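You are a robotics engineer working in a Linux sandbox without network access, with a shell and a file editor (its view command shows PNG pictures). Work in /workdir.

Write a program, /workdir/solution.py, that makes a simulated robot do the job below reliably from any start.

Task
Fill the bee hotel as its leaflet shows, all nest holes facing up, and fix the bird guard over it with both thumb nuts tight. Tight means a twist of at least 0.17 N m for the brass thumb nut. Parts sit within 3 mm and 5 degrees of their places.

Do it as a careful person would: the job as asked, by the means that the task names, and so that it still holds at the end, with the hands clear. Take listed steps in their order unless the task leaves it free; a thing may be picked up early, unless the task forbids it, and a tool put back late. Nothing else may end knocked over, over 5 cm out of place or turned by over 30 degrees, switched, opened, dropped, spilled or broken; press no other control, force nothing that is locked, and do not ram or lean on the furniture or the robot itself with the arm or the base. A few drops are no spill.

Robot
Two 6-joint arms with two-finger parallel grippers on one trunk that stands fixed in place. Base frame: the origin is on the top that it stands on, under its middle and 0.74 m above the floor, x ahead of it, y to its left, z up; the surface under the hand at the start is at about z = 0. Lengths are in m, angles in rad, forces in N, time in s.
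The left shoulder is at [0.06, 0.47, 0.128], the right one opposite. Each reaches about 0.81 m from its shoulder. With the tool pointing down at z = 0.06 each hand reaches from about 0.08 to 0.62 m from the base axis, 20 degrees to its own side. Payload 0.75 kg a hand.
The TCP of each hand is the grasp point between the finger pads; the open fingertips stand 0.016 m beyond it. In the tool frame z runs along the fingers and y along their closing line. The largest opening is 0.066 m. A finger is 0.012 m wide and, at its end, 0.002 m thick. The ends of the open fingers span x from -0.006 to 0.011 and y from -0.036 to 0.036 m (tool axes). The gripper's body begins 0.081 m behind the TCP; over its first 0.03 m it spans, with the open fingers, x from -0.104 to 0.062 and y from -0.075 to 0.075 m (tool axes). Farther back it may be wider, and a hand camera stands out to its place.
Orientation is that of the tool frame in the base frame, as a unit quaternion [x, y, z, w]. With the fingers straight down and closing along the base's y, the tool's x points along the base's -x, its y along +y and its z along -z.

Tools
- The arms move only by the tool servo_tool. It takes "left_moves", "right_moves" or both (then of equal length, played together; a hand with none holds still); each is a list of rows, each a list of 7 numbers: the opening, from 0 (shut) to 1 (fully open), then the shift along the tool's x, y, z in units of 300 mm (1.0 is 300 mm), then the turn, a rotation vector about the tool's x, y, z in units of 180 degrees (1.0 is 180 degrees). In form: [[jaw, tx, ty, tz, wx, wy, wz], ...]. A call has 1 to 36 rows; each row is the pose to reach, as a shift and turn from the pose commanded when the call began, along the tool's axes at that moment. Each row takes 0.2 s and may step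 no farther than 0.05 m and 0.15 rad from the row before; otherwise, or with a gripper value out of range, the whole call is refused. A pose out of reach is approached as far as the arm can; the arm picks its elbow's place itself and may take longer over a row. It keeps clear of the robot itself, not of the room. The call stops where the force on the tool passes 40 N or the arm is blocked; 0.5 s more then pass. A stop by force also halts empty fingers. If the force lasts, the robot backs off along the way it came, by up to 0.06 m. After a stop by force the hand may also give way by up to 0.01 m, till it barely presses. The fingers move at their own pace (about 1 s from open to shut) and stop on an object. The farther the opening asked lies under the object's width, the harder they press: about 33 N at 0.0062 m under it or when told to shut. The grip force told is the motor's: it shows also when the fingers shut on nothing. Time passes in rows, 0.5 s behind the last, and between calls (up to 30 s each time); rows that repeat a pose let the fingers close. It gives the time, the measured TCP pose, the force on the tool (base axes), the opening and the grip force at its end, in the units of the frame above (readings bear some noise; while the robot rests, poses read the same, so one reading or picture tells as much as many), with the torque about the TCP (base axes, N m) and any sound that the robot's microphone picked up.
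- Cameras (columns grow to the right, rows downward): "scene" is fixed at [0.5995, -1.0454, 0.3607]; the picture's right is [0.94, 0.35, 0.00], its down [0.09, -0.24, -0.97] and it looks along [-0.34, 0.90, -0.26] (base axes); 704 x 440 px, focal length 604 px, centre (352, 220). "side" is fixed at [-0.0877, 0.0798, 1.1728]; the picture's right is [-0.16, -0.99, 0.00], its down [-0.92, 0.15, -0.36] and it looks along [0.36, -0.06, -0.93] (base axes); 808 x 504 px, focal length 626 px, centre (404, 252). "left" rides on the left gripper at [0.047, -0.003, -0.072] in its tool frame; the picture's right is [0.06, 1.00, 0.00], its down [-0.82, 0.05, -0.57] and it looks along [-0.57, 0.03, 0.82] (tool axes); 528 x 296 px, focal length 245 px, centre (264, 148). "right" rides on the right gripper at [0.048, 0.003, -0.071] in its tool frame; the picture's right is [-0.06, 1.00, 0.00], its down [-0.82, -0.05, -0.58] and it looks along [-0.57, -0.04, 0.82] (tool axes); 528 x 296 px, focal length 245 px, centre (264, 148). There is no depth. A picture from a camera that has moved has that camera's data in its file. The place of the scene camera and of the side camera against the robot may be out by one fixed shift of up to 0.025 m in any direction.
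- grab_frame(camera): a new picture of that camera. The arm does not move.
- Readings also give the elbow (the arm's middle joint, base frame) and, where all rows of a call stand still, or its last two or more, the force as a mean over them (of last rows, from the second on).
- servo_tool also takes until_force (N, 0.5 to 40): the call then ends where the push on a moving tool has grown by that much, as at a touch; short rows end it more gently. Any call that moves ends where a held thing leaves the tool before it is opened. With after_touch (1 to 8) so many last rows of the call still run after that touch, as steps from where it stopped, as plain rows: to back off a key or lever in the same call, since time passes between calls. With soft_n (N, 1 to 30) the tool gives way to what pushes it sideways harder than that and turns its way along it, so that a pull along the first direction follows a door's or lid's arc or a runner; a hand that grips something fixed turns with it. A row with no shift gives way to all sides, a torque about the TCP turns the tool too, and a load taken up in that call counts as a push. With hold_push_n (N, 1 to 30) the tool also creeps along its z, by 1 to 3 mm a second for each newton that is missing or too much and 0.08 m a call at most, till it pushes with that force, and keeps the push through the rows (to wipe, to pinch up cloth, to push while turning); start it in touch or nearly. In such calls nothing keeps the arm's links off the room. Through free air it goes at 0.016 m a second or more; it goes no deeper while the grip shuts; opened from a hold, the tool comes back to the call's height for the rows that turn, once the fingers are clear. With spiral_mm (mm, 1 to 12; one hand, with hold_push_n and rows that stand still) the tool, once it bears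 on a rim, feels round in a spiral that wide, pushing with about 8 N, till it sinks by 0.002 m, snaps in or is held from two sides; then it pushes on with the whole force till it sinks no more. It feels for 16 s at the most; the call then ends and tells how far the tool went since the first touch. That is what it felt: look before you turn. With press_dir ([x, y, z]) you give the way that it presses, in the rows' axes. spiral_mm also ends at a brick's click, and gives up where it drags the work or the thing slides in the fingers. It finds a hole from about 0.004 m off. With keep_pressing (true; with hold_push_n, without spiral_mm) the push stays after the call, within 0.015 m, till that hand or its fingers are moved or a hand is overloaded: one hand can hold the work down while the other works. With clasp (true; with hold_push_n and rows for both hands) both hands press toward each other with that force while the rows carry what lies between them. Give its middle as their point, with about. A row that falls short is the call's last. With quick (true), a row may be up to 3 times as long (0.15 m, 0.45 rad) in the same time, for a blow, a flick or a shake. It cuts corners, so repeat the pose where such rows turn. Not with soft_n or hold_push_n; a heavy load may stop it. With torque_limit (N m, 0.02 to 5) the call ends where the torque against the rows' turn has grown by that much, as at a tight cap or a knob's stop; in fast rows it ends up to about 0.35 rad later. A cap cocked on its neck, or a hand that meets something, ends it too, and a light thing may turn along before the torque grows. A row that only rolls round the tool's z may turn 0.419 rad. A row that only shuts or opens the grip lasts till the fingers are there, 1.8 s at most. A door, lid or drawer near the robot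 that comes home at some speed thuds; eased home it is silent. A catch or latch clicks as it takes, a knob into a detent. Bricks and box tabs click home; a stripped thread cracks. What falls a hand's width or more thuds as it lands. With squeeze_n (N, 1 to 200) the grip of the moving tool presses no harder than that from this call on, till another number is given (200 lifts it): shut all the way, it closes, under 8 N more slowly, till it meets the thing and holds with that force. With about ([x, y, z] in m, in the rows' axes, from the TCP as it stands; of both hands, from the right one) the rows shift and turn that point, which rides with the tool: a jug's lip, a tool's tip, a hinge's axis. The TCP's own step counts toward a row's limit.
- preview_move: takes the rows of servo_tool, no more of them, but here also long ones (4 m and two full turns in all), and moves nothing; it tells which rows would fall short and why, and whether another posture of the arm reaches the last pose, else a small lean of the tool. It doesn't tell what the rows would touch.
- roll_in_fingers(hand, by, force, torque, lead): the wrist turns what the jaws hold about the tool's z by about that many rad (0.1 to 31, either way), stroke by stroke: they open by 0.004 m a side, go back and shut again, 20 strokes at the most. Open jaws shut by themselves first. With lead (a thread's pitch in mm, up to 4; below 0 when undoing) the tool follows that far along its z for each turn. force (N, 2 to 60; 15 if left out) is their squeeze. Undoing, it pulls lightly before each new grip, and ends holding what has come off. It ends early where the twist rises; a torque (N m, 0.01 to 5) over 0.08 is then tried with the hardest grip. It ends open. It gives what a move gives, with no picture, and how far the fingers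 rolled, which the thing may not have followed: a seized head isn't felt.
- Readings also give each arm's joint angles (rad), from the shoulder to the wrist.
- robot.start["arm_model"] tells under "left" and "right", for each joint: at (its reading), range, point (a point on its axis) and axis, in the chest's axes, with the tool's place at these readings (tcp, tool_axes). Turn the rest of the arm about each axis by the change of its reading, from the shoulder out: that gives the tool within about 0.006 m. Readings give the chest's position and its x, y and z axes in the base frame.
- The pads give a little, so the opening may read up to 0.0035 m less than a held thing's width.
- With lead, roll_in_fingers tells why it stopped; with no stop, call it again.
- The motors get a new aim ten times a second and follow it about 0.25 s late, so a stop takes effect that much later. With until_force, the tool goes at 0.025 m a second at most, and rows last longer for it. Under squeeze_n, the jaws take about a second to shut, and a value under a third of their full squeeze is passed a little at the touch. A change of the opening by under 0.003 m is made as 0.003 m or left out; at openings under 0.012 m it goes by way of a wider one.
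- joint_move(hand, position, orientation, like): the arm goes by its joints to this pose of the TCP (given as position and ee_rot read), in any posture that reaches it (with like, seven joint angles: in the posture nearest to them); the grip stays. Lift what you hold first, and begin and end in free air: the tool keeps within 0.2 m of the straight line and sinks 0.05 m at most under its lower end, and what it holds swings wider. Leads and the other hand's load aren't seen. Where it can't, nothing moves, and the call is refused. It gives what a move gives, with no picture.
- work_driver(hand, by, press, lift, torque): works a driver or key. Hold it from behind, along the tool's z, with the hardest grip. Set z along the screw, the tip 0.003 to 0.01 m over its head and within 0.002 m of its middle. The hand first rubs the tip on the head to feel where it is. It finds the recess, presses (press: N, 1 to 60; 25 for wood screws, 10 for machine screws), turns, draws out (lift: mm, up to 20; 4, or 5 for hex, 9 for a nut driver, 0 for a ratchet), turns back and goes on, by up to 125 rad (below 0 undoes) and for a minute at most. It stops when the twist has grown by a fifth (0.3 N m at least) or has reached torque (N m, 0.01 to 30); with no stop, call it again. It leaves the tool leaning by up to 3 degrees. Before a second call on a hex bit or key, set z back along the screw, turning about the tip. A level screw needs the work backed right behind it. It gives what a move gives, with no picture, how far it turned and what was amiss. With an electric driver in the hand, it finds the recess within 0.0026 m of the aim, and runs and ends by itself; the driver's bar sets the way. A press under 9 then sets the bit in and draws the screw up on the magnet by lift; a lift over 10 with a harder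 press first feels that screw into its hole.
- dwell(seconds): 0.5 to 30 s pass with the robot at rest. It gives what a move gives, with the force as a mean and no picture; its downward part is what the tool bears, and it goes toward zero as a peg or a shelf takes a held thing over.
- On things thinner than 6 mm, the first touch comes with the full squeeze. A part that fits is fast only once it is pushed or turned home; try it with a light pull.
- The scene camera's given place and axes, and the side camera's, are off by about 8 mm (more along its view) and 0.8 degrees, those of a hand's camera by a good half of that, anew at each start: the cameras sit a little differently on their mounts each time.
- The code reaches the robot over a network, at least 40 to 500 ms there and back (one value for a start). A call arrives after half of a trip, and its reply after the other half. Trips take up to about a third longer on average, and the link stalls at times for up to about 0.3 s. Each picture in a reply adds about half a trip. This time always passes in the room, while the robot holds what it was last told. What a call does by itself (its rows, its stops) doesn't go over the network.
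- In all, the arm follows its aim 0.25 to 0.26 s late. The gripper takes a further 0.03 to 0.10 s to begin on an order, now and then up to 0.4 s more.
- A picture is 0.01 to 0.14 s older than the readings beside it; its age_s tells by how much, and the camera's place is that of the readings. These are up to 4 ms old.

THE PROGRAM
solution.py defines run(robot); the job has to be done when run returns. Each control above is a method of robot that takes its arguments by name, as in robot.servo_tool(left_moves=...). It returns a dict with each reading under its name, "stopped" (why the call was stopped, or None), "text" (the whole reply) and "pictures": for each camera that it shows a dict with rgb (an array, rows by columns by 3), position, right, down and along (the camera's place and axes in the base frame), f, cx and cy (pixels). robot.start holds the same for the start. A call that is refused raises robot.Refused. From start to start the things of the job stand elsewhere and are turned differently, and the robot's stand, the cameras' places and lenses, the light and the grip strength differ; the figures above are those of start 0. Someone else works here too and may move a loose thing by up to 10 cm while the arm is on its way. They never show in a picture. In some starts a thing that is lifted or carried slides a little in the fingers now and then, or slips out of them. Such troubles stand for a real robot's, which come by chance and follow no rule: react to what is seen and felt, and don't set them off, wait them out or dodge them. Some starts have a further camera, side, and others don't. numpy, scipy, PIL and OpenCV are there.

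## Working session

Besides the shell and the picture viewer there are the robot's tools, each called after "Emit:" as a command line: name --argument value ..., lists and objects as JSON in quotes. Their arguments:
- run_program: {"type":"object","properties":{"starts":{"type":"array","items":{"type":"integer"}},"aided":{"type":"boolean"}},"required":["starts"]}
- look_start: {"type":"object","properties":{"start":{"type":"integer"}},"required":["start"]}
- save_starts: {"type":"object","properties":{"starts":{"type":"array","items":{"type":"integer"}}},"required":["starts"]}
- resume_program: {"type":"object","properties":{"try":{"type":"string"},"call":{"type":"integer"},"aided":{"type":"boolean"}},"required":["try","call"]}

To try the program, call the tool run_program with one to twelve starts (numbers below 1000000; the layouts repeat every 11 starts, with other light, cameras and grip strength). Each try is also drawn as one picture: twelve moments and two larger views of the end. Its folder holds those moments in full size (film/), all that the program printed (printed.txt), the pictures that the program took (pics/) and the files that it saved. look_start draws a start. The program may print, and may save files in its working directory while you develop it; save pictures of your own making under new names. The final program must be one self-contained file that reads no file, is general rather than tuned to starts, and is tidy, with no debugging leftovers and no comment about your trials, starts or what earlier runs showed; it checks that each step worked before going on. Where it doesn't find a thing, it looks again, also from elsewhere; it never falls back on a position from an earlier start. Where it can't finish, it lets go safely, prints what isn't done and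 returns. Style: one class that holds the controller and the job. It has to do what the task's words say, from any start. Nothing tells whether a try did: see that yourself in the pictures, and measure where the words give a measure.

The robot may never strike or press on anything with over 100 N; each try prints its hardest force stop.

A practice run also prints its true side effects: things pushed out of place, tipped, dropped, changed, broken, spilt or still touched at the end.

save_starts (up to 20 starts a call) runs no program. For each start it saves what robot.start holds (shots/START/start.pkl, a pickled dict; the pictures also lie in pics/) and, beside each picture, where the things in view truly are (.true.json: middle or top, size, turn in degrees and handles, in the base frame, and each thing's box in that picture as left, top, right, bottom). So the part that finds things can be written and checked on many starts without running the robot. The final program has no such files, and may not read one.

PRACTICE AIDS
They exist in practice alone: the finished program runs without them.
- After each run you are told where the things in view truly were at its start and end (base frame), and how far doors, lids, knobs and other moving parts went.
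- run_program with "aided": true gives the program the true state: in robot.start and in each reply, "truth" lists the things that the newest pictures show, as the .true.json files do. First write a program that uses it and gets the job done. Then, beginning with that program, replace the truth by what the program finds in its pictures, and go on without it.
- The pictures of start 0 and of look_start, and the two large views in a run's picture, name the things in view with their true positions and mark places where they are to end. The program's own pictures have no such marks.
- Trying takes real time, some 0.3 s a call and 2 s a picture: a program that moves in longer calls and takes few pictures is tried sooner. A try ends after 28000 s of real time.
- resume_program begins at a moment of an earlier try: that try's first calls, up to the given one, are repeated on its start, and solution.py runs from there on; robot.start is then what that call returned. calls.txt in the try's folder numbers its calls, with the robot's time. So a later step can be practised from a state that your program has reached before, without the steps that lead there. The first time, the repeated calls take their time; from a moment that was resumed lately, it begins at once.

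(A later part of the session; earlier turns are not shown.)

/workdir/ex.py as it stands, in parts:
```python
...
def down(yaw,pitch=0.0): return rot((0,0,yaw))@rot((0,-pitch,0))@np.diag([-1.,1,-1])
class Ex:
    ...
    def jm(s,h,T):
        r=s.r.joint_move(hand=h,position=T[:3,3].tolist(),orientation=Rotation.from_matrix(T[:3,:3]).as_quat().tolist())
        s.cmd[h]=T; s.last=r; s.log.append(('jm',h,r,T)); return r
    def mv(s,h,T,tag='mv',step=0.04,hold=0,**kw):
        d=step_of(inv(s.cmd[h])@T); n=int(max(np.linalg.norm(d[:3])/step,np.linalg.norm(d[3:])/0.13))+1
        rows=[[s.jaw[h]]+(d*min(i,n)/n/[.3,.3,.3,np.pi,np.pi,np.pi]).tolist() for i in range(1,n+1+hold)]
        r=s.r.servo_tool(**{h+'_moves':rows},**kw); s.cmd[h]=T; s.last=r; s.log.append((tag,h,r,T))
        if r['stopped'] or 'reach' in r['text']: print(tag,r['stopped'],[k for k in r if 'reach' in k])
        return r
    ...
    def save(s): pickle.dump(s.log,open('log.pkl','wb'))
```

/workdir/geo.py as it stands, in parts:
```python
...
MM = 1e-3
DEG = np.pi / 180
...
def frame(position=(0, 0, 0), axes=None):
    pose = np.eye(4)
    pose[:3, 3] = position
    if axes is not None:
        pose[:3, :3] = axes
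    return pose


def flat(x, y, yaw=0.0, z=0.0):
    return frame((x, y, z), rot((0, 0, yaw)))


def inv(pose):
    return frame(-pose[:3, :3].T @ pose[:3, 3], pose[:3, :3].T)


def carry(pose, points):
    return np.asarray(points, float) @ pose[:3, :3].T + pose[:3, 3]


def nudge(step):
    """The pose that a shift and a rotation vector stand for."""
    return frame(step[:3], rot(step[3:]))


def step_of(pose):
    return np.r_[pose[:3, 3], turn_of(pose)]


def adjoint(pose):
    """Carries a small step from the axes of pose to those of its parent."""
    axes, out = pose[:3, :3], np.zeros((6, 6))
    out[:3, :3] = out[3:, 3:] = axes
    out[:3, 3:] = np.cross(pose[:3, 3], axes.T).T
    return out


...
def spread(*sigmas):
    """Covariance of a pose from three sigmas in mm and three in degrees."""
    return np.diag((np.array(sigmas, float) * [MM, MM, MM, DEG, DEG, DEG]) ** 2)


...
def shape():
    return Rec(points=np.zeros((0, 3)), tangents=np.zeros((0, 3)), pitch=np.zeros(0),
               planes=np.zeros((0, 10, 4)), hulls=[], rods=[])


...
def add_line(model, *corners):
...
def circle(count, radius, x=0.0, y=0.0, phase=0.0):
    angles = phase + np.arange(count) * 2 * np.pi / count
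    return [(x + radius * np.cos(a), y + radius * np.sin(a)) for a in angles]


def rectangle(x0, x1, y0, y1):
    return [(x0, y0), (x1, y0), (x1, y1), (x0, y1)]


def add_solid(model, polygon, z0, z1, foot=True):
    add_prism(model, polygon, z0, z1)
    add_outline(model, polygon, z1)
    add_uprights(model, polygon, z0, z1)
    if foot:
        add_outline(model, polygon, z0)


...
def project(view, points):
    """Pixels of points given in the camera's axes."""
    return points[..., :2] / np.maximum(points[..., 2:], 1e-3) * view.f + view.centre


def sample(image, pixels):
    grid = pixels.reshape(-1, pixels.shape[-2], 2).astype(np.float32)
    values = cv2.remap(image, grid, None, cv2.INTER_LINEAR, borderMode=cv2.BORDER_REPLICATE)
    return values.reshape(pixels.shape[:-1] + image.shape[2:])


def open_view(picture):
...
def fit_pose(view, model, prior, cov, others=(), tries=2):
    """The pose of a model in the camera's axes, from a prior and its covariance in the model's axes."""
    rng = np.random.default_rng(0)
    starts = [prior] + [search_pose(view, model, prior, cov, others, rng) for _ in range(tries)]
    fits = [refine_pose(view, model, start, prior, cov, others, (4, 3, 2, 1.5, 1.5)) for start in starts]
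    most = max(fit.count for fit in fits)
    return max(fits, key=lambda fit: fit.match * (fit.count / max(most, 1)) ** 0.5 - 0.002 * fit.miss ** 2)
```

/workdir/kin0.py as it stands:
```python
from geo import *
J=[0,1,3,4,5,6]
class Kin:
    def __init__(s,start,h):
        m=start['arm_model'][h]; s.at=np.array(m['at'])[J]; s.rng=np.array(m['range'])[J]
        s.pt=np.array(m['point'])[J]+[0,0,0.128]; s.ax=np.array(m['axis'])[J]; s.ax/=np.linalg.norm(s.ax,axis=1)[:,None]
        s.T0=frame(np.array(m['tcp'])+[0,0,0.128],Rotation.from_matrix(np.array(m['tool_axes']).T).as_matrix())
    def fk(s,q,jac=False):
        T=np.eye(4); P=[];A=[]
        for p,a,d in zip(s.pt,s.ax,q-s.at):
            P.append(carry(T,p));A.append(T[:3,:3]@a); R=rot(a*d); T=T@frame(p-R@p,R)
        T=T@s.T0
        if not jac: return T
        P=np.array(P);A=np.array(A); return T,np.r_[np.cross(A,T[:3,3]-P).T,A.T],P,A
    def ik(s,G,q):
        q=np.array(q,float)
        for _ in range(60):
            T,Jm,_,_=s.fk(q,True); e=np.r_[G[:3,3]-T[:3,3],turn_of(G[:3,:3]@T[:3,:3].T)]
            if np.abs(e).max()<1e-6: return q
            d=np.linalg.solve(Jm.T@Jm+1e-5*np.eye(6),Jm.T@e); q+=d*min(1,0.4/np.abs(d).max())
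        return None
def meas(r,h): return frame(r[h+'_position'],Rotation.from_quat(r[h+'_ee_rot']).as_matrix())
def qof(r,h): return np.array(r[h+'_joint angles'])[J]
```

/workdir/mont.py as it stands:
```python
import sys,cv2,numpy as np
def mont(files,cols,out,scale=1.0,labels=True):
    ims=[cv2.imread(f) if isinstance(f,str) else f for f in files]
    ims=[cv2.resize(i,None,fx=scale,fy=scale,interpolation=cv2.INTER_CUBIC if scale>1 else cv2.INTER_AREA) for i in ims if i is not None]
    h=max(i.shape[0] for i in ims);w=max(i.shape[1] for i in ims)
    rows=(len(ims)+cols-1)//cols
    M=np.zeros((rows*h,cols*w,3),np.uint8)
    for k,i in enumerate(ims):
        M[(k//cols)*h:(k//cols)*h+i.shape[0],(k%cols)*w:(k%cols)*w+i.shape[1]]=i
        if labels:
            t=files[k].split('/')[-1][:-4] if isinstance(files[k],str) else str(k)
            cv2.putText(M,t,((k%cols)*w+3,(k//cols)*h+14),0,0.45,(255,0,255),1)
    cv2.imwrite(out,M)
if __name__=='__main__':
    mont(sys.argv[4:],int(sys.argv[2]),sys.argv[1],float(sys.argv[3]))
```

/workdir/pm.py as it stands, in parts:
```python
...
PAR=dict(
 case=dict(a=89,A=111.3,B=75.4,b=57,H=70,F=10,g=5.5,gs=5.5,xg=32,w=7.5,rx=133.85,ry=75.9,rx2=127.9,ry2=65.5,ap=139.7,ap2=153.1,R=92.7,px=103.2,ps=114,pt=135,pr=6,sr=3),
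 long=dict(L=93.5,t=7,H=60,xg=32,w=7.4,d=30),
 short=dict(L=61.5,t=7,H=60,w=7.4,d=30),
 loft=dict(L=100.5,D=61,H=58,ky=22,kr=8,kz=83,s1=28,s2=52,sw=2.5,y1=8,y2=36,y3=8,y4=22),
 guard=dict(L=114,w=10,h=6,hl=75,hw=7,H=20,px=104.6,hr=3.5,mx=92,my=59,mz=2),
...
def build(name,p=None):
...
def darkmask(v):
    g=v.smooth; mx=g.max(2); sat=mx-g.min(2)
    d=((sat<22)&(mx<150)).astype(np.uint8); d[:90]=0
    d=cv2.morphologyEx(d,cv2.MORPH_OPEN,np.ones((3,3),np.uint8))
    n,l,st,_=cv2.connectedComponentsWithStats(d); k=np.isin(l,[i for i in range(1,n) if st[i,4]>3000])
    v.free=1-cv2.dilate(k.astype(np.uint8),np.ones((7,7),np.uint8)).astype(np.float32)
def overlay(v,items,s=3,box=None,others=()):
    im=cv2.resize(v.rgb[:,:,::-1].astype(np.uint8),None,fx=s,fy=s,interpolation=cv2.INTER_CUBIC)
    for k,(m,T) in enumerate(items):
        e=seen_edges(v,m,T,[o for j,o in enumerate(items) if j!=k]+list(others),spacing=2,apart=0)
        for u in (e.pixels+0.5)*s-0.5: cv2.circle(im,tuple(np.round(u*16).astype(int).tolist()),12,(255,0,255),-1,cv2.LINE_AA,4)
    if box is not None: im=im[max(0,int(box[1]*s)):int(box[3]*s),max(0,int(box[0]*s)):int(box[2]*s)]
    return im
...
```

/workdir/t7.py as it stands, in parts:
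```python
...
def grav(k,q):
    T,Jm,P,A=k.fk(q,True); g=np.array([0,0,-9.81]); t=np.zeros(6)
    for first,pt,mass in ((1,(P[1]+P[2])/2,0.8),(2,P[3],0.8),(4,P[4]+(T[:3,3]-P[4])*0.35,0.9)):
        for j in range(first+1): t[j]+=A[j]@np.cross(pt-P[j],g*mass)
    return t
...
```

```bash
cd /workdir
cat > t8.py <<'E'
import pickle
from kin0 import *
from t7 import grav
np.set_printoptions(linewidth=200,suppress=True,precision=1)
for st in (0,5,8):
  L=pickle.load(open(f'runs/004_start{st}/log.pkl','rb'))
  for h in('left','right'):
    k=Kin(L[0][2],h); rows=[]; pT=None
    for n,(tag,hh,r,T) in enumerate(L):
        if hh!=h or tag not in('mv','hys','jm'): continue
        q=qof(r,h); qc=k.ik(T,q)
        if pT is not None and qc is not None:
            d=step_of(inv(pT)@T); qb=k.ik(pT@nudge(d*0.93),q)
            if qb is not None: rows.append((tag,q,qc,qc-qb,grav(k,q),q-pq))
        pT=T;pq=q
    for j in range(6):
        R=[r for r in rows if (r[0]=='mv' and abs(r[3][j])>0.004)]
        A=np.array([[1,r[4][j],np.sign(r[3][j]),np.sign(r[3][j])*abs(r[4][j])] for r in R]); y=np.array([r[2][j]-r[1][j] for r in R])*1000
        if j in(0,3,5): A[:,3]=0
        x=np.linalg.lstsq(A,y,rcond=1e-6)[0]; print(st,h,j,len(R),'c,g,f,fg',x,'sd %.1f'%np.std(y-A@x),'grange',A[:,1].min().round(1),A[:,1].max().round(1)) if (st,h) in((0,'left'),(5,'right'),(8,'left')) else None
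E
python3 t8.py
```

```text
0 left 0 22 c,g,f,fg [-0.3  0.   3.   0. ] sd 2.6 grange 0.0 0.0
0 left 1 26 c,g,f,fg [-2.9 -2.7  4.9  2. ] sd 4.6 grange 3.1 9.2
0 left 2 27 c,g,f,fg [ 84.8 -21.7 -78.   21.2] sd 6.9 grange 4.0 4.4
0 left 3 23 c,g,f,fg [  0.7 -24.4   3.1   0. ] sd 3.5 grange -0.2 0.2
0 left 4 25 c,g,f,fg [-0.9 30.   5.3 35.7] sd 4.5 grange -0.0 0.3
0 left 5 26 c,g,f,fg [-0.9  0.   6.8  0. ] sd 4.2 grange 0.0 0.0
5 right 0 23 c,g,f,fg [-0.4  0.   4.2  0. ] sd 2.2 grange 0.0 0.0
5 right 1 25 c,g,f,fg [-4.1 -2.5  2.7  2.6] sd 5.0 grange 3.0 9.3
5 right 2 27 c,g,f,fg [-52.3  10.7  83.1 -17.5] sd 7.2 grange 3.9 4.5
5 right 3 19 c,g,f,fg [ 0.6 -8.   5.2  0. ] sd 2.8 grange -0.4 0.1
5 right 4 23 c,g,f,fg [  0.8 -29.2   8.4 -39.1] sd 4.6 grange -0.0 0.3
5 right 5 27 c,g,f,fg [0.1 0.  6.5 0. ] sd 3.9 grange 0.0 0.0
8 left 0 23 c,g,f,fg [-0.7  0.   4.4  0. ] sd 2.8 grange 0.0 0.0
8 left 1 26 c,g,f,fg [-9.  -1.6  2.1  2.2] sd 4.3 grange 3.0 9.0
8 left 2 26 c,g,f,fg [-82.1  18.  139.3 -30.4] sd 7.8 grange 4.0 4.4
8 left 3 21 c,g,f,fg [  2.  -27.2   3.1   0. ] sd 3.4 grange -0.2 0.3
8 left 4 25 c,g,f,fg [  0.9 -31.2   5.4  -6.7] sd 5.0 grange -0.0 0.2
8 left 5 26 c,g,f,fg [-1.   0.   7.2  0. ] sd 3.0 grange 0.0 0.0
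```

```bash
cd /workdir; cat > solution.py <<'E'
import sys
sys.path.insert(0,'/workdir')
from ex import *
def run(robot):
    E=Ex(robot); h='left'; k=E.k[h]
    E.jm('right',frame((0.3,-0.5,0.25),down(0)))
    E.jm(h,frame((0.33,0.1,0.17),down(0.3,0.0)))
    q0=k.ik(E.cmd[h],qof(E.last,h)); sg=np.array([1,1,1,1,1,1.])
    def go(a,tag,hold=0): E.mv(h,k.fk(q0+sg*a),tag,hold=hold); E.log[-1]+=(q0+sg*a,)
    a=0
    for st,n,hold in((0.002,25,0),(-0.002,35,0),(0.006,12,0),(-0.006,12,3),(0.02,5,3),(-0.02,5,0)):
        for i in range(n): a+=st; go(a,'ramp',hold)
    for i in range(6): go(a,'still')
    for i in range(3):
        r=robot.dwell(seconds=5); E.log.append(('dwell',h,r,E.cmd[h],q0+sg*a))
    E.save()
E
```

```text
(no output)
```

Emit:
run_program --starts '[8]'

```text
start 8: the program ran to its end; ended at 115 s after 105 calls; force stops 0; side effects: none; picture: runs/005_start8/film.png
truly, at the start (base frame, m): bee hotel case middle [0.36, 0.009, 0.069], turned -90.0 degrees; long divider middle [0.187, 0.16, 0.03], turned -94.0 degrees; short divider middle [0.306, -0.215, 0.03], turned -92.0 degrees; short divider middle [0.341, -0.397, 0.03], turned -114.0 degrees; drilled oak block middle [0.626, -0.176, 0.04], turned -152.0 degrees; tube holder middle [0.679, -0.307, 0.038], turned 43.0 degrees; drilled birch log middle [0.095, -0.135, 0.04], turned 0.0 degrees; bamboo bundle middle [0.462, -0.328, 0.04], turned 74.0 degrees; drilled blue block middle [0.53, -0.14, 0.04], turned 167.0 degrees; reed bundle middle [0.539, -0.351, 0.04], turned 89.0 degrees; card nest tube middle [0.249, -0.195, 0.047], turned -85.0 degrees; card nest tube middle [0.252, -0.237, 0.047], turned -85.0 degrees; card nest tube middle [0.256, -0.279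, 0.047], turned -85.0 degrees; card nest tube middle [0.26, -0.321, 0.047], turned -85.0 degrees; lacewing loft middle [0.097, 0.165, 0.042], turned 93.0 degrees; bird guard middle [0.402, 0.317, 0.01], turned 116.0 degrees
truly, at the end (base frame, m): bee hotel case middle [0.36, 0.009, 0.069], turned -90.0 degrees; long divider middle [0.187, 0.16, 0.03], turned -94.0 degrees; short divider middle [0.306, -0.215, 0.03], turned -92.0 degrees; short divider middle [0.341, -0.397, 0.03], turned -114.0 degrees; drilled oak block middle [0.626, -0.176, 0.04], turned -152.0 degrees; tube holder middle [0.679, -0.307, 0.038], turned 43.0 degrees; drilled birch log middle [0.095, -0.135, 0.04], turned 0.0 degrees; bamboo bundle middle [0.462, -0.328, 0.04], turned 74.0 degrees; drilled blue block middle [0.53, -0.14, 0.04], turned 167.0 degrees; reed bundle middle [0.539, -0.351, 0.04], turned 89.0 degrees; card nest tube middle [0.249, -0.195, 0.047], turned -85.0 degrees; card nest tube middle [0.252, -0.237, 0.047], turned -85.0 degrees; card nest tube middle [0.256, -0.279, 0.047], turned -85.0 degrees; card nest tube middle [0.26, -0.321, 0.047], turned -85.0 degrees; lacewing loft middle [0.097, 0.165, 0.042], turned 93.0 degrees; bird guard middle [0.402, 0.317, 0.01], turned 116.0 degrees
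```

```bash
cd /workdir; cat > plot.py <<'E'
import cv2,numpy as np
def plot(series,w=520,h=300,title=''):
    im=np.full((h,w,3),255,np.uint8); X=np.concatenate([s[0] for s in series]);Y=np.concatenate([s[1] for s in series])
    x0,x1,y0,y1=X.min(),X.max()+1e-9,Y.min(),Y.max()+1e-9
    f=lambda x,y:(int(45+(x-x0)/(x1-x0)*(w-55)),int(h-20-(y-y0)/(y1-y0)*(h-40)))
    for t in np.linspace(0,1,5):
        y=y0+t*(y1-y0); cv2.line(im,f(x0,y),f(x1,y),(220,220,220)); cv2.putText(im,'%.1f'%y,(0,f(x0,y)[1]+4),0,.4,(0,0,0))
        x=x0+t*(x1-x0); cv2.putText(im,'%.0f'%x,(f(x,y0)[0]-12,h-4),0,.4,(0,0,0))
    for k,s in enumerate(series):
        c=[(200,0,0),(0,0,220),(0,150,0),(200,0,200),(0,150,200),(0,0,0)][k%6]; P=[f(a,b) for a,b in zip(*s)]
        for p in P: cv2.circle(im,p,2,c,-1)
        for p,q in zip(P,P[1:]): cv2.line(im,p,q,c)
    cv2.putText(im,title,(50,12),0,.45,(0,0,0)); return im
E
cat > t9.py <<'E'
import pickle,glob
from kin0 import *
from plot import plot
from mont import mont
L=pickle.load(open(sorted(glob.glob('runs/*_start8/log.pkl'))[-1],'rb')); h='left'
R=[l for l in L if len(l)==5]
q=np.array([qof(l[2],h) for l in R]);qc=np.array([l[4] for l in R]); n=np.arange(len(q))
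mont([plot([(n,(qc-q)[:,j]*1000),(n,(qc[:,j]-qc[0,j])*100)],title=f'j{j} cmd-meas mrad') for j in range(6)],3,'v/a.png',labels=False)
print(np.array([l[2]['left_position'] for l in R[-10:]]).T*1000)
E
python3 t9.py
```

```text
[[341.3 342.  342.2 342.6 342.7 342.8 342.9 343.3 343.9 344.1]
 [101.9 101.6 101.5 101.6 101.5 101.2 101.2 101.1 101.  100.9]
 [161.3 162.3 162.7 163.2 163.6 164.  164.3 166.2 167.8 168.9]]
```

View /workdir/v/a.png

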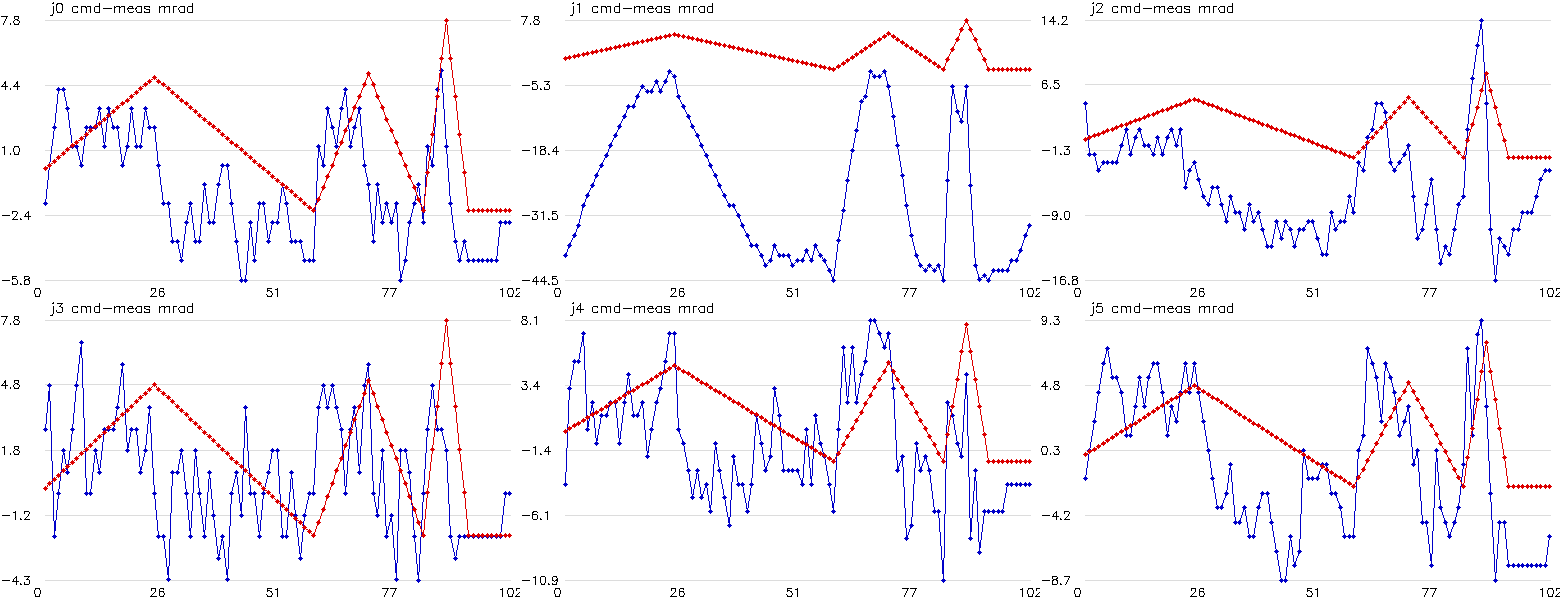

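```bash
cd /workdir
cat > solution.py <<'E'
import sys,time
sys.path.insert(0,'/workdir')
from ex import *
def run(robot):
    E=Ex(robot); h='left'; k=E.k[h]
    E.jm('right',frame((0.3,-0.5,0.25),down(0)))
    E.jm(h,frame((0.33,0.1,0.17),down(0.3,0.0)))
    q=k.ik(E.cmd[h],qof(E.last,h))
    def go(tag,hold=0): E.mv(h,k.fk(q),tag,hold=hold); E.log[-1]+=(q.copy(),)
    t=time.time()
    for j,st,n in((0,0.0006,40),(0,-0.01,4),(0,0.004,4),(0,0.0006,40),(2,0.001,45),(1,0.01,3),(1,0.001,35),(4,0.001,30)):
        for i in range(n): q[j]+=st; go('ramp')
    print(time.time()-t); t=time.time(); robot.dwell(seconds=20); print(time.time()-t)
    E.save()
E
```

```text
(no output)
```

Emit:
run_program --starts '[8]'

```text
start 8: the program ran to its end; ended at 193 s after 204 calls; force stops 0; side effects: none; picture: runs/006_start8/film.png
truly, at the start (base frame, m): bee hotel case middle [0.36, 0.009, 0.069], turned -90.0 degrees; long divider middle [0.187, 0.16, 0.03], turned -94.0 degrees; short divider middle [0.306, -0.215, 0.03], turned -92.0 degrees; short divider middle [0.341, -0.397, 0.03], turned -114.0 degrees; drilled oak block middle [0.626, -0.176, 0.04], turned -152.0 degrees; tube holder middle [0.679, -0.307, 0.038], turned 43.0 degrees; drilled birch log middle [0.095, -0.135, 0.04], turned 0.0 degrees; bamboo bundle middle [0.462, -0.328, 0.04], turned 74.0 degrees; drilled blue block middle [0.53, -0.14, 0.04], turned 167.0 degrees; reed bundle middle [0.539, -0.351, 0.04], turned 89.0 degrees; card nest tube middle [0.249, -0.195, 0.047], turned -85.0 degrees; card nest tube middle [0.252, -0.237, 0.047], turned -85.0 degrees; card nest tube middle [0.256, -0.279, 0.047], turned -85.0 degrees; card nest tube middle [0.26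, -0.321, 0.047], turned -85.0 degrees; lacewing loft middle [0.097, 0.165, 0.042], turned 93.0 degrees; bird guard middle [0.402, 0.317, 0.01], turned 116.0 degrees
truly, at the end (base frame, m): bee hotel case middle [0.36, 0.009, 0.069], turned -90.0 degrees; long divider middle [0.187, 0.16, 0.03], turned -94.0 degrees; short divider middle [0.306, -0.215, 0.03], turned -92.0 degrees; short divider middle [0.341, -0.397, 0.03], turned -114.0 degrees; drilled oak block middle [0.626, -0.176, 0.04], turned -152.0 degrees; tube holder middle [0.679, -0.307, 0.038], turned 43.0 degrees; drilled birch log middle [0.095, -0.135, 0.04], turned 0.0 degrees; bamboo bundle middle [0.462, -0.328, 0.04], turned 74.0 degrees; drilled blue block middle [0.53, -0.14, 0.04], turned 167.0 degrees; reed bundle middle [0.539, -0.351, 0.04], turned 89.0 degrees; card nest tube middle [0.249, -0.195, 0.047], turned -85.0 degrees; card nest tube middle [0.252, -0.237, 0.047], turned -85.0 degrees; card nest tube middle [0.256, -0.279, 0.047], turned -85.0 degrees; card nest tube middle [0.26, -0.321, 0.047], turned -85.0 degrees; lacewing loft middle [0.097, 0.165, 0.042], turned 93.0 degrees; bird guard middle [0.402, 0.317, 0.01], turned 116.0 degrees
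156.35458779335022
14.55482268333435
```

```bash
cd /workdir; cat > t9.py <<'E'
import pickle,glob
from kin0 import *
from plot import plot
from mont import mont
L=pickle.load(open(sorted(glob.glob('runs/*_start8/log.pkl'))[-1],'rb')); h='left'; k=Kin(L[0][2],h)
R=[l for l in L if len(l)==5]
def qq(r):
    q=qof(r,h); T,Jm,_,_=k.fk(q,True); A=np.r_[Jm[:3]/1e-4,np.eye(6)/4e-4]; return q+np.linalg.lstsq(A,np.r_[(r[h+'_position']-T[:3,3])/1e-4,np.zeros(6)],rcond=None)[0]
q=np.array([qq(l[2]) for l in R])*1000;qc=np.array([l[4] for l in R])*1000; q-=qc[0];qc-=qc[0]; n=np.arange(len(q))
mont([plot([(qc[:40,0],q[:40,0]),(qc[48:88,0],q[48:88,0])],title='waist'),plot([(qc[88:133,2],q[88:133,2])],title='elbow'),plot([(qc[136:171,1],q[136:171,1])],title='shoulder'),plot([(qc[171:,4],q[171:,4])],title='wrist'),plot([(n,q[:,j]-q[0,j]) for j in(3,5)],title='j3,j5 (not commanded)'),plot([(n[:88],q[:88,j]-q[0,j]) for j in(1,2,4)],title='j1,2,4 while waist')],3,'v/a.png',labels=False)
E
python3 t9.py
```

```text
(no output)
```

View /workdir/v/a.png

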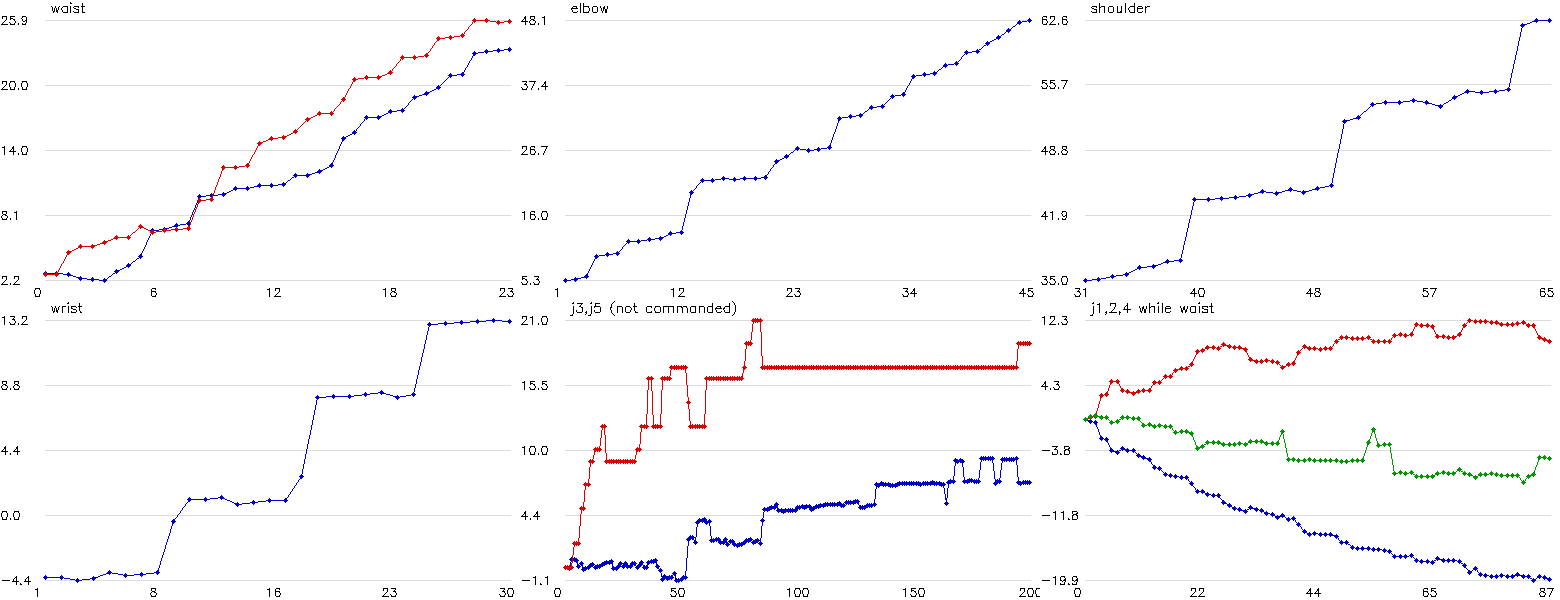

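```bash
cd /workdir
cat > t10.py <<'E'
import pickle
from kin0 import *
from t7 import grav
from plot import plot
from mont import mont
np.set_printoptions(linewidth=200,suppress=True,precision=2)
ims=[]
for run in('004_start8','006_start8'):
  L=pickle.load(open(f'runs/{run}/log.pkl','rb')); h='left'; k=Kin(L[0][2],h); rows=[]
  for l in L:
    tag,hh,r,T=l[:4]
    if hh!=h or tag not in('mv','hys','ramp'): continue
    q=qof(r,h); qc=k.ik(T,q)
    if qc is None: continue
    Jm=k.fk(q,True)[1]; rows.append((qc-q,Jm.T@np.r_[r[h+'_wrist_force'],r[h+'_ft_torque']],grav(k,q)))
  e,t,g=map(np.array,zip(*rows)); 
  if run[2]=='4': X=[np.linalg.lstsq(np.c_[t[:,j],g[:,j],np.ones(len(e))],e[:,j]*1000,rcond=1e-6)[0] for j in range(6)]; print(np.array(X))
  res=np.array([e[:,j]*1000-np.c_[t[:,j],g[:,j],np.ones(len(e))]@X[j] for j in range(6)]).T; print(res.std(0),e.std(0)*1000)
  n=np.arange(len(e)); ims+=[plot([(n,res[:,j]) for j in js],title=run+str(js)) for js in((0,3),(1,2),(4,5))]
mont(ims,3,'v/a.png',labels=False)
E
python3 t10.py
```

```text
[[  -2.49    0.     -0.78]
 [   3.99   -1.29  -14.19]
 [  -1.77   27.62 -125.9 ]
 [   2.58  -40.33    1.57]
 [   1.01  -55.49    2.75]
 [ -63.22    0.     -1.31]]
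[ 3.15 12.21  8.32  2.9   5.36  4.16] [ 3.31 16.51 13.06  3.77  7.4   4.85]
[ 3.1  15.11  4.51  3.27  4.53  4.23] [ 3.22 13.39  5.99  3.13  5.68  4.07]
```

View /workdir/v/a.png

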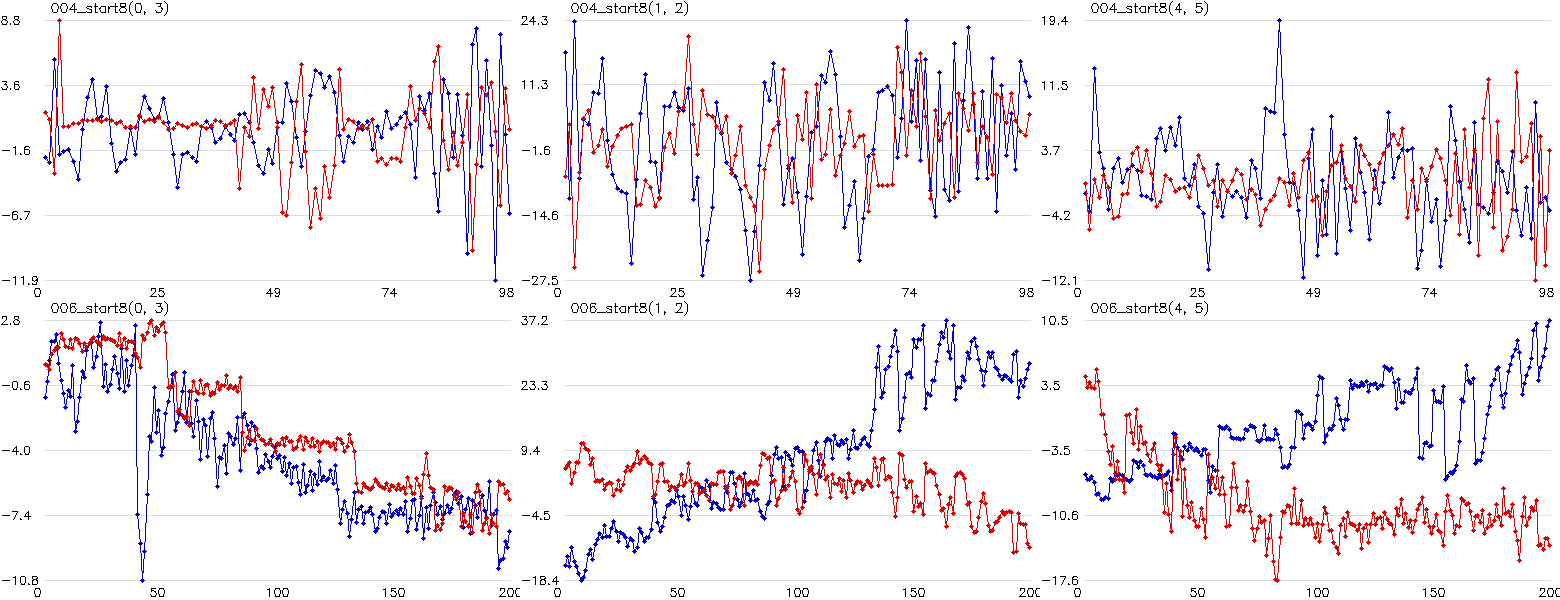

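```bash
cd /workdir; cat > t11.py <<'E'
import pickle
from kin0 import *
np.set_printoptions(linewidth=200,suppress=True,precision=1)
L=pickle.load(open('runs/006_start8/log.pkl','rb')); h='left'; k=Kin(L[0][2],h)
U=np.array([.3,.3,.3,np.pi,np.pi,np.pi])
for dec in (9,5,4,3):
    pT=C=None; e=[]
    for l in L:
        tag,hh,r,T=l[:4]
        if hh!=h: continue
        if tag=='jm': C=T
        else: C=C@nudge(np.round(step_of(inv(pT)@T)/U,dec)*U); e.append(k.ik(C,qof(r,h))-qof(r,h))
        pT=T
    e=np.array(e)*1000; print(dec); print(np.array([e[a:b].mean(0) for a,b in((10,25),(25,40),(55,70),(70,88),(100,133),(145,171),(180,201))]).T)
E
python3 t11.py
```

```text
9
[[  0.   -0.   -2.2  -3.9  -6.   -7.8  -8.4]
 [-34.5 -30.3 -24.7 -22.8 -19.1   1.3  -0. ]
 [ -2.   -3.6  -6.3  -7.3  -3.7 -13.4 -19.3]
 [  2.7   2.7  -0.1   0.3  -2.3  -4.4  -5.4]
 [ -4.4  -2.7   0.3   0.9   5.2   5.9  13.3]
 [ -4.1  -5.7  -9.1 -12.5 -11.7 -11.7 -12.2]]
5
[[  0.1   0.1  -2.   -3.7  -5.6  -7.3  -7.7]
 [-34.5 -30.2 -24.6 -22.6 -19.    1.2  -0.4]
 [ -2.   -3.7  -6.5  -7.5  -3.7 -13.  -18.5]
 [  2.7   2.7  -0.1   0.3  -2.5  -5.   -6.2]
 [ -4.4  -2.7   0.4   0.9   4.9   5.2  12.2]
 [ -4.   -5.5  -8.8 -12.1 -11.  -10.8 -11.2]]
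4
[[  0.4   0.7  -0.8  -2.3  -4.8  -7.1  -7.9]
 [-34.7 -30.6 -25.  -23.2 -19.6   2.2   2.3]
 [ -1.7  -3.1  -5.8  -6.6  -2.8 -14.3 -22.1]
 [  2.7   2.7  -0.1   0.3  -2.6  -5.4  -6.8]
 [ -4.5  -2.9   0.2   0.6   4.6   5.2  12.9]
 [ -4.3  -6.   -9.4 -13.  -12.8 -13.2 -13.9]]
3
[[   0.4    0.8    0.8   -0.4   -7.5  -14.2  -18.7]
 [ -40.9  -41.7  -44.8  -47.9  -73.1  -84.2 -115.1]
 [   7.7   13.8   24.3   30.9   77.9  105.6  137.6]
 [   2.7    2.7   -0.     0.3   -2.2   -3.4   -4.5]
 [  -7.7   -8.7  -10.2  -12.3  -51.4  -95.4 -128.8]
 [   7.1   14.9   28.    35.1   35.9   30.8   26.3]]
```

```bash
cd /workdir
cat > solution.py <<'E'
import sys,time
sys.path.insert(0,'/workdir')
from ex import *
def run(robot):
    E=Ex(robot); h='left'; k=E.k[h]; np.set_printoptions(linewidth=200,suppress=True,precision=2)
    E.jm('right',frame((0.3,-0.5,0.25),down(0)))
    T=frame((0.33,0.1,0.17),down(0.3,0.0)); E.jm(h,T)
    q=k.ik(T,qof(E.last,h))
    A=frame(T[:3,3]+[0,0,0.03],T[:3,:3]); B=k.fk(q+np.array([0.025,-0.06,0.04,0.03,0.03,0.03]))
    for name,S,n in(('vert3',A,3),('vert10',A,10),('all1',B,1),('all3',B,3),('all8',B,8)):
        out=[]
        for i in range(8):
            E.mv(h,S); d=np.linalg.norm(S[:3,3]-T[:3,3]); r=E.mv(h,T,step=d/(n-0.5)); out.append(np.r_[(np.array(r[h+'_position'])-T[:3,3])*1000,(qof(r,h)-q)*1000])
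        out=np.array(out); print(name,'mean',out.mean(0)[:3],'sd',out.std(0))
    out=[]
    for i in range(6):
        E.mv(h,B if i%2 else A); rows=[]; C=E.cmd[h]; amp=np.array([10,35,25,12,14,14])*1e-3
        for j in range(16): rows.append([1]+(step_of(inv(C)@k.fk(q+amp*(-1)**(j//1)*(1-j/15)))/[.3,.3,.3,np.pi,np.pi,np.pi]).tolist())
        r=robot.servo_tool(left_moves=rows); E.cmd[h]=T; out.append(np.r_[(np.array(r[h+'_position'])-T[:3,3])*1000,(qof(r,h)-q)*1000])
    out=np.array(out); print('dither mean',out.mean(0)[:3],'sd',out.std(0))
E
```

```text
(no output)
```

Emit:
run_program --starts '[8]'

```text
start 8: the program crashed; ended at 104 s after 84 calls; force stops 0; side effects: none; picture: runs/007_start8/film.png
truly, at the start (base frame, m): bee hotel case middle [0.36, 0.009, 0.069], turned -90.0 degrees; long divider middle [0.187, 0.16, 0.03], turned -94.0 degrees; short divider middle [0.306, -0.215, 0.03], turned -92.0 degrees; short divider middle [0.341, -0.397, 0.03], turned -114.0 degrees; drilled oak block middle [0.626, -0.176, 0.04], turned -152.0 degrees; tube holder middle [0.679, -0.307, 0.038], turned 43.0 degrees; drilled birch log middle [0.095, -0.135, 0.04], turned 0.0 degrees; bamboo bundle middle [0.462, -0.328, 0.04], turned 74.0 degrees; drilled blue block middle [0.53, -0.14, 0.04], turned 167.0 degrees; reed bundle middle [0.539, -0.351, 0.04], turned 89.0 degrees; card nest tube middle [0.249, -0.195, 0.047], turned -85.0 degrees; card nest tube middle [0.252, -0.237, 0.047], turned -85.0 degrees; card nest tube middle [0.256, -0.279, 0.047], turned -85.0 degrees; card nest tube middle [0.26, -0.321, 0.047], turned -85.0 degrees; lacewing loft middle [0.097, 0.165, 0.042], turned 93.0 degrees; bird guard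 middle [0.402, 0.317, 0.01], turned 116.0 degrees
truly, at the end (base frame, m): bee hotel case middle [0.36, 0.009, 0.069], turned -90.0 degrees; long divider middle [0.187, 0.16, 0.03], turned -94.0 degrees; short divider middle [0.306, -0.215, 0.03], turned -92.0 degrees; short divider middle [0.341, -0.397, 0.03], turned -114.0 degrees; drilled oak block middle [0.626, -0.176, 0.04], turned -152.0 degrees; tube holder middle [0.679, -0.307, 0.038], turned 43.0 degrees; drilled birch log middle [0.095, -0.135, 0.04], turned 0.0 degrees; bamboo bundle middle [0.462, -0.328, 0.04], turned 74.0 degrees; drilled blue block middle [0.53, -0.14, 0.04], turned 167.0 degrees; reed bundle middle [0.539, -0.351, 0.04], turned 89.0 degrees; card nest tube middle [0.249, -0.195, 0.047], turned -85.0 degrees; card nest tube middle [0.252, -0.237, 0.047], turned -85.0 degrees; card nest tube middle [0.256, -0.279, 0.047], turned -85.0 degrees; card nest tube middle [0.26, -0.321, 0.047], turned -85.0 degrees; lacewing loft middle [0.097, 0.165, 0.042], turned 93.0 degrees; bird guard middle [0.402, 0.317, 0.01], turned 116.0 degrees
vert3 mean [  0.39  -0.86 -13.69] sd [0.37 0.55 1.69 1.27 3.56 3.32 1.   2.63 0.  ]
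vert10 mean [  0.96  -0.44 -10.6 ] sd [0.64 0.32 0.74 1.32 1.64 3.16 0.   1.32 1.22]
all1 mean [-4.39  2.59 -6.  ] sd [0.77 0.78 0.77 2.18 2.76 4.04 1.22 3.32 2.63]
all3 mean [-3.39  2.14 -6.08] sd [0.26 0.4  0.67 1.73 1.73 3.16 1.8  2.32 2.37]
all8 mean [-3.09  1.41 -6.39] sd [0.38 0.42 0.45 0.66 2.11 2.86 2.32 2.   2.87]
Traceback (most recent call last):
  File "solution.py", line 19, in run
    r=robot.servo_tool(left_moves=rows); E.cmd[h]=T; out.append(np.r_[(np.array(r[h+'_position'])-T[:3,3])*1000,(qof(r,h)-q)*1000])
Refused: row 1 steps farther than a row can; nothing moved
```

```bash
cd /workdir
cat > t12.py <<'E'
import pickle
from kin0 import *
from pm import *
from mont import mont
def rect(v,T,x0,x1,y0,y1,z,s):
    X,Y=np.meshgrid(np.arange(x0,x1,1/s),np.arange(y1,y0,-1/s)); P=np.dstack([X,Y,0*X+z])*MM
    return sample(v.rgb,project(v,carry(T,P)))[:,:,::-1].astype(np.uint8).copy()
L=pickle.load(open('runs/003_start1/log.pkl','rb'))
v=open_view(L[23][2]['pictures']['left']);darkmask(v); T0=inv(v.told)@flat(.447,.38,-85*DEG);Ad=adjoint(inv(T0))
PAR['guard'].update(w=11,hl=72.5,hw=7.5,H=19.5,px=103,hr=3.2)
f=fit_pose(v,build('guard'),T0,Ad@spread(6,6,6,1,1,2)@Ad.T,tries=4); a=rect(v,f.pose,-120,120,-70,70,2,3)
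g=a.astype(float).min(2); print('x wires',[round(i/3-120,1) for i in range(3,717) if (p:=g[60:110].mean(0))[i]==p[max(0,i-8):i+8].max() and p[i]>np.median(p)+12])
print('y wires',[round(70-i/3,1) for i in range(3,417) if (p:=g[:,300:420].mean(1))[i]==p[max(0,i-8):i+8].max() and p[i]>np.median(p)+12])
ims=[a]
for st,h in((0,'right'),(8,'right'),(5,'left'),(3,'left'),(9,'left')):
    d=pickle.load(open(f'shots/{st}/start.pkl','rb')); v=open_view(d['pictures']['scene']); T=inv(v.told)@meas(d,h)
    m=shape(); add_solid(m,rectangle(-104,62,-75,75),-111,-81); add_line(m,(0,0,16),(0,0,-200));m.planes[:]=[0,0,0,-1]; m.planes[0,0]=[0,0,1,-9]
    c=project(v,carry(T,[0,0,-.09])); k=4
    v.rgb=255*(v.rgb/255)**0.6
    ims.append(overlay(v,[(m,T)],k,(c[0]-90,c[1]-60,c[0]+90,c[1]+60)))
mont(ims[:4],2,'v/a.png')
E
python3 t12.py
```

```text
x wires [-90.3, -68.0, -45.7, -23.0, -1.0, 22.0, 44.3, 67.0]
y wires [58.3, 45.0, 34.3, 9.3, 2.3, -33.3, -58.0]
```

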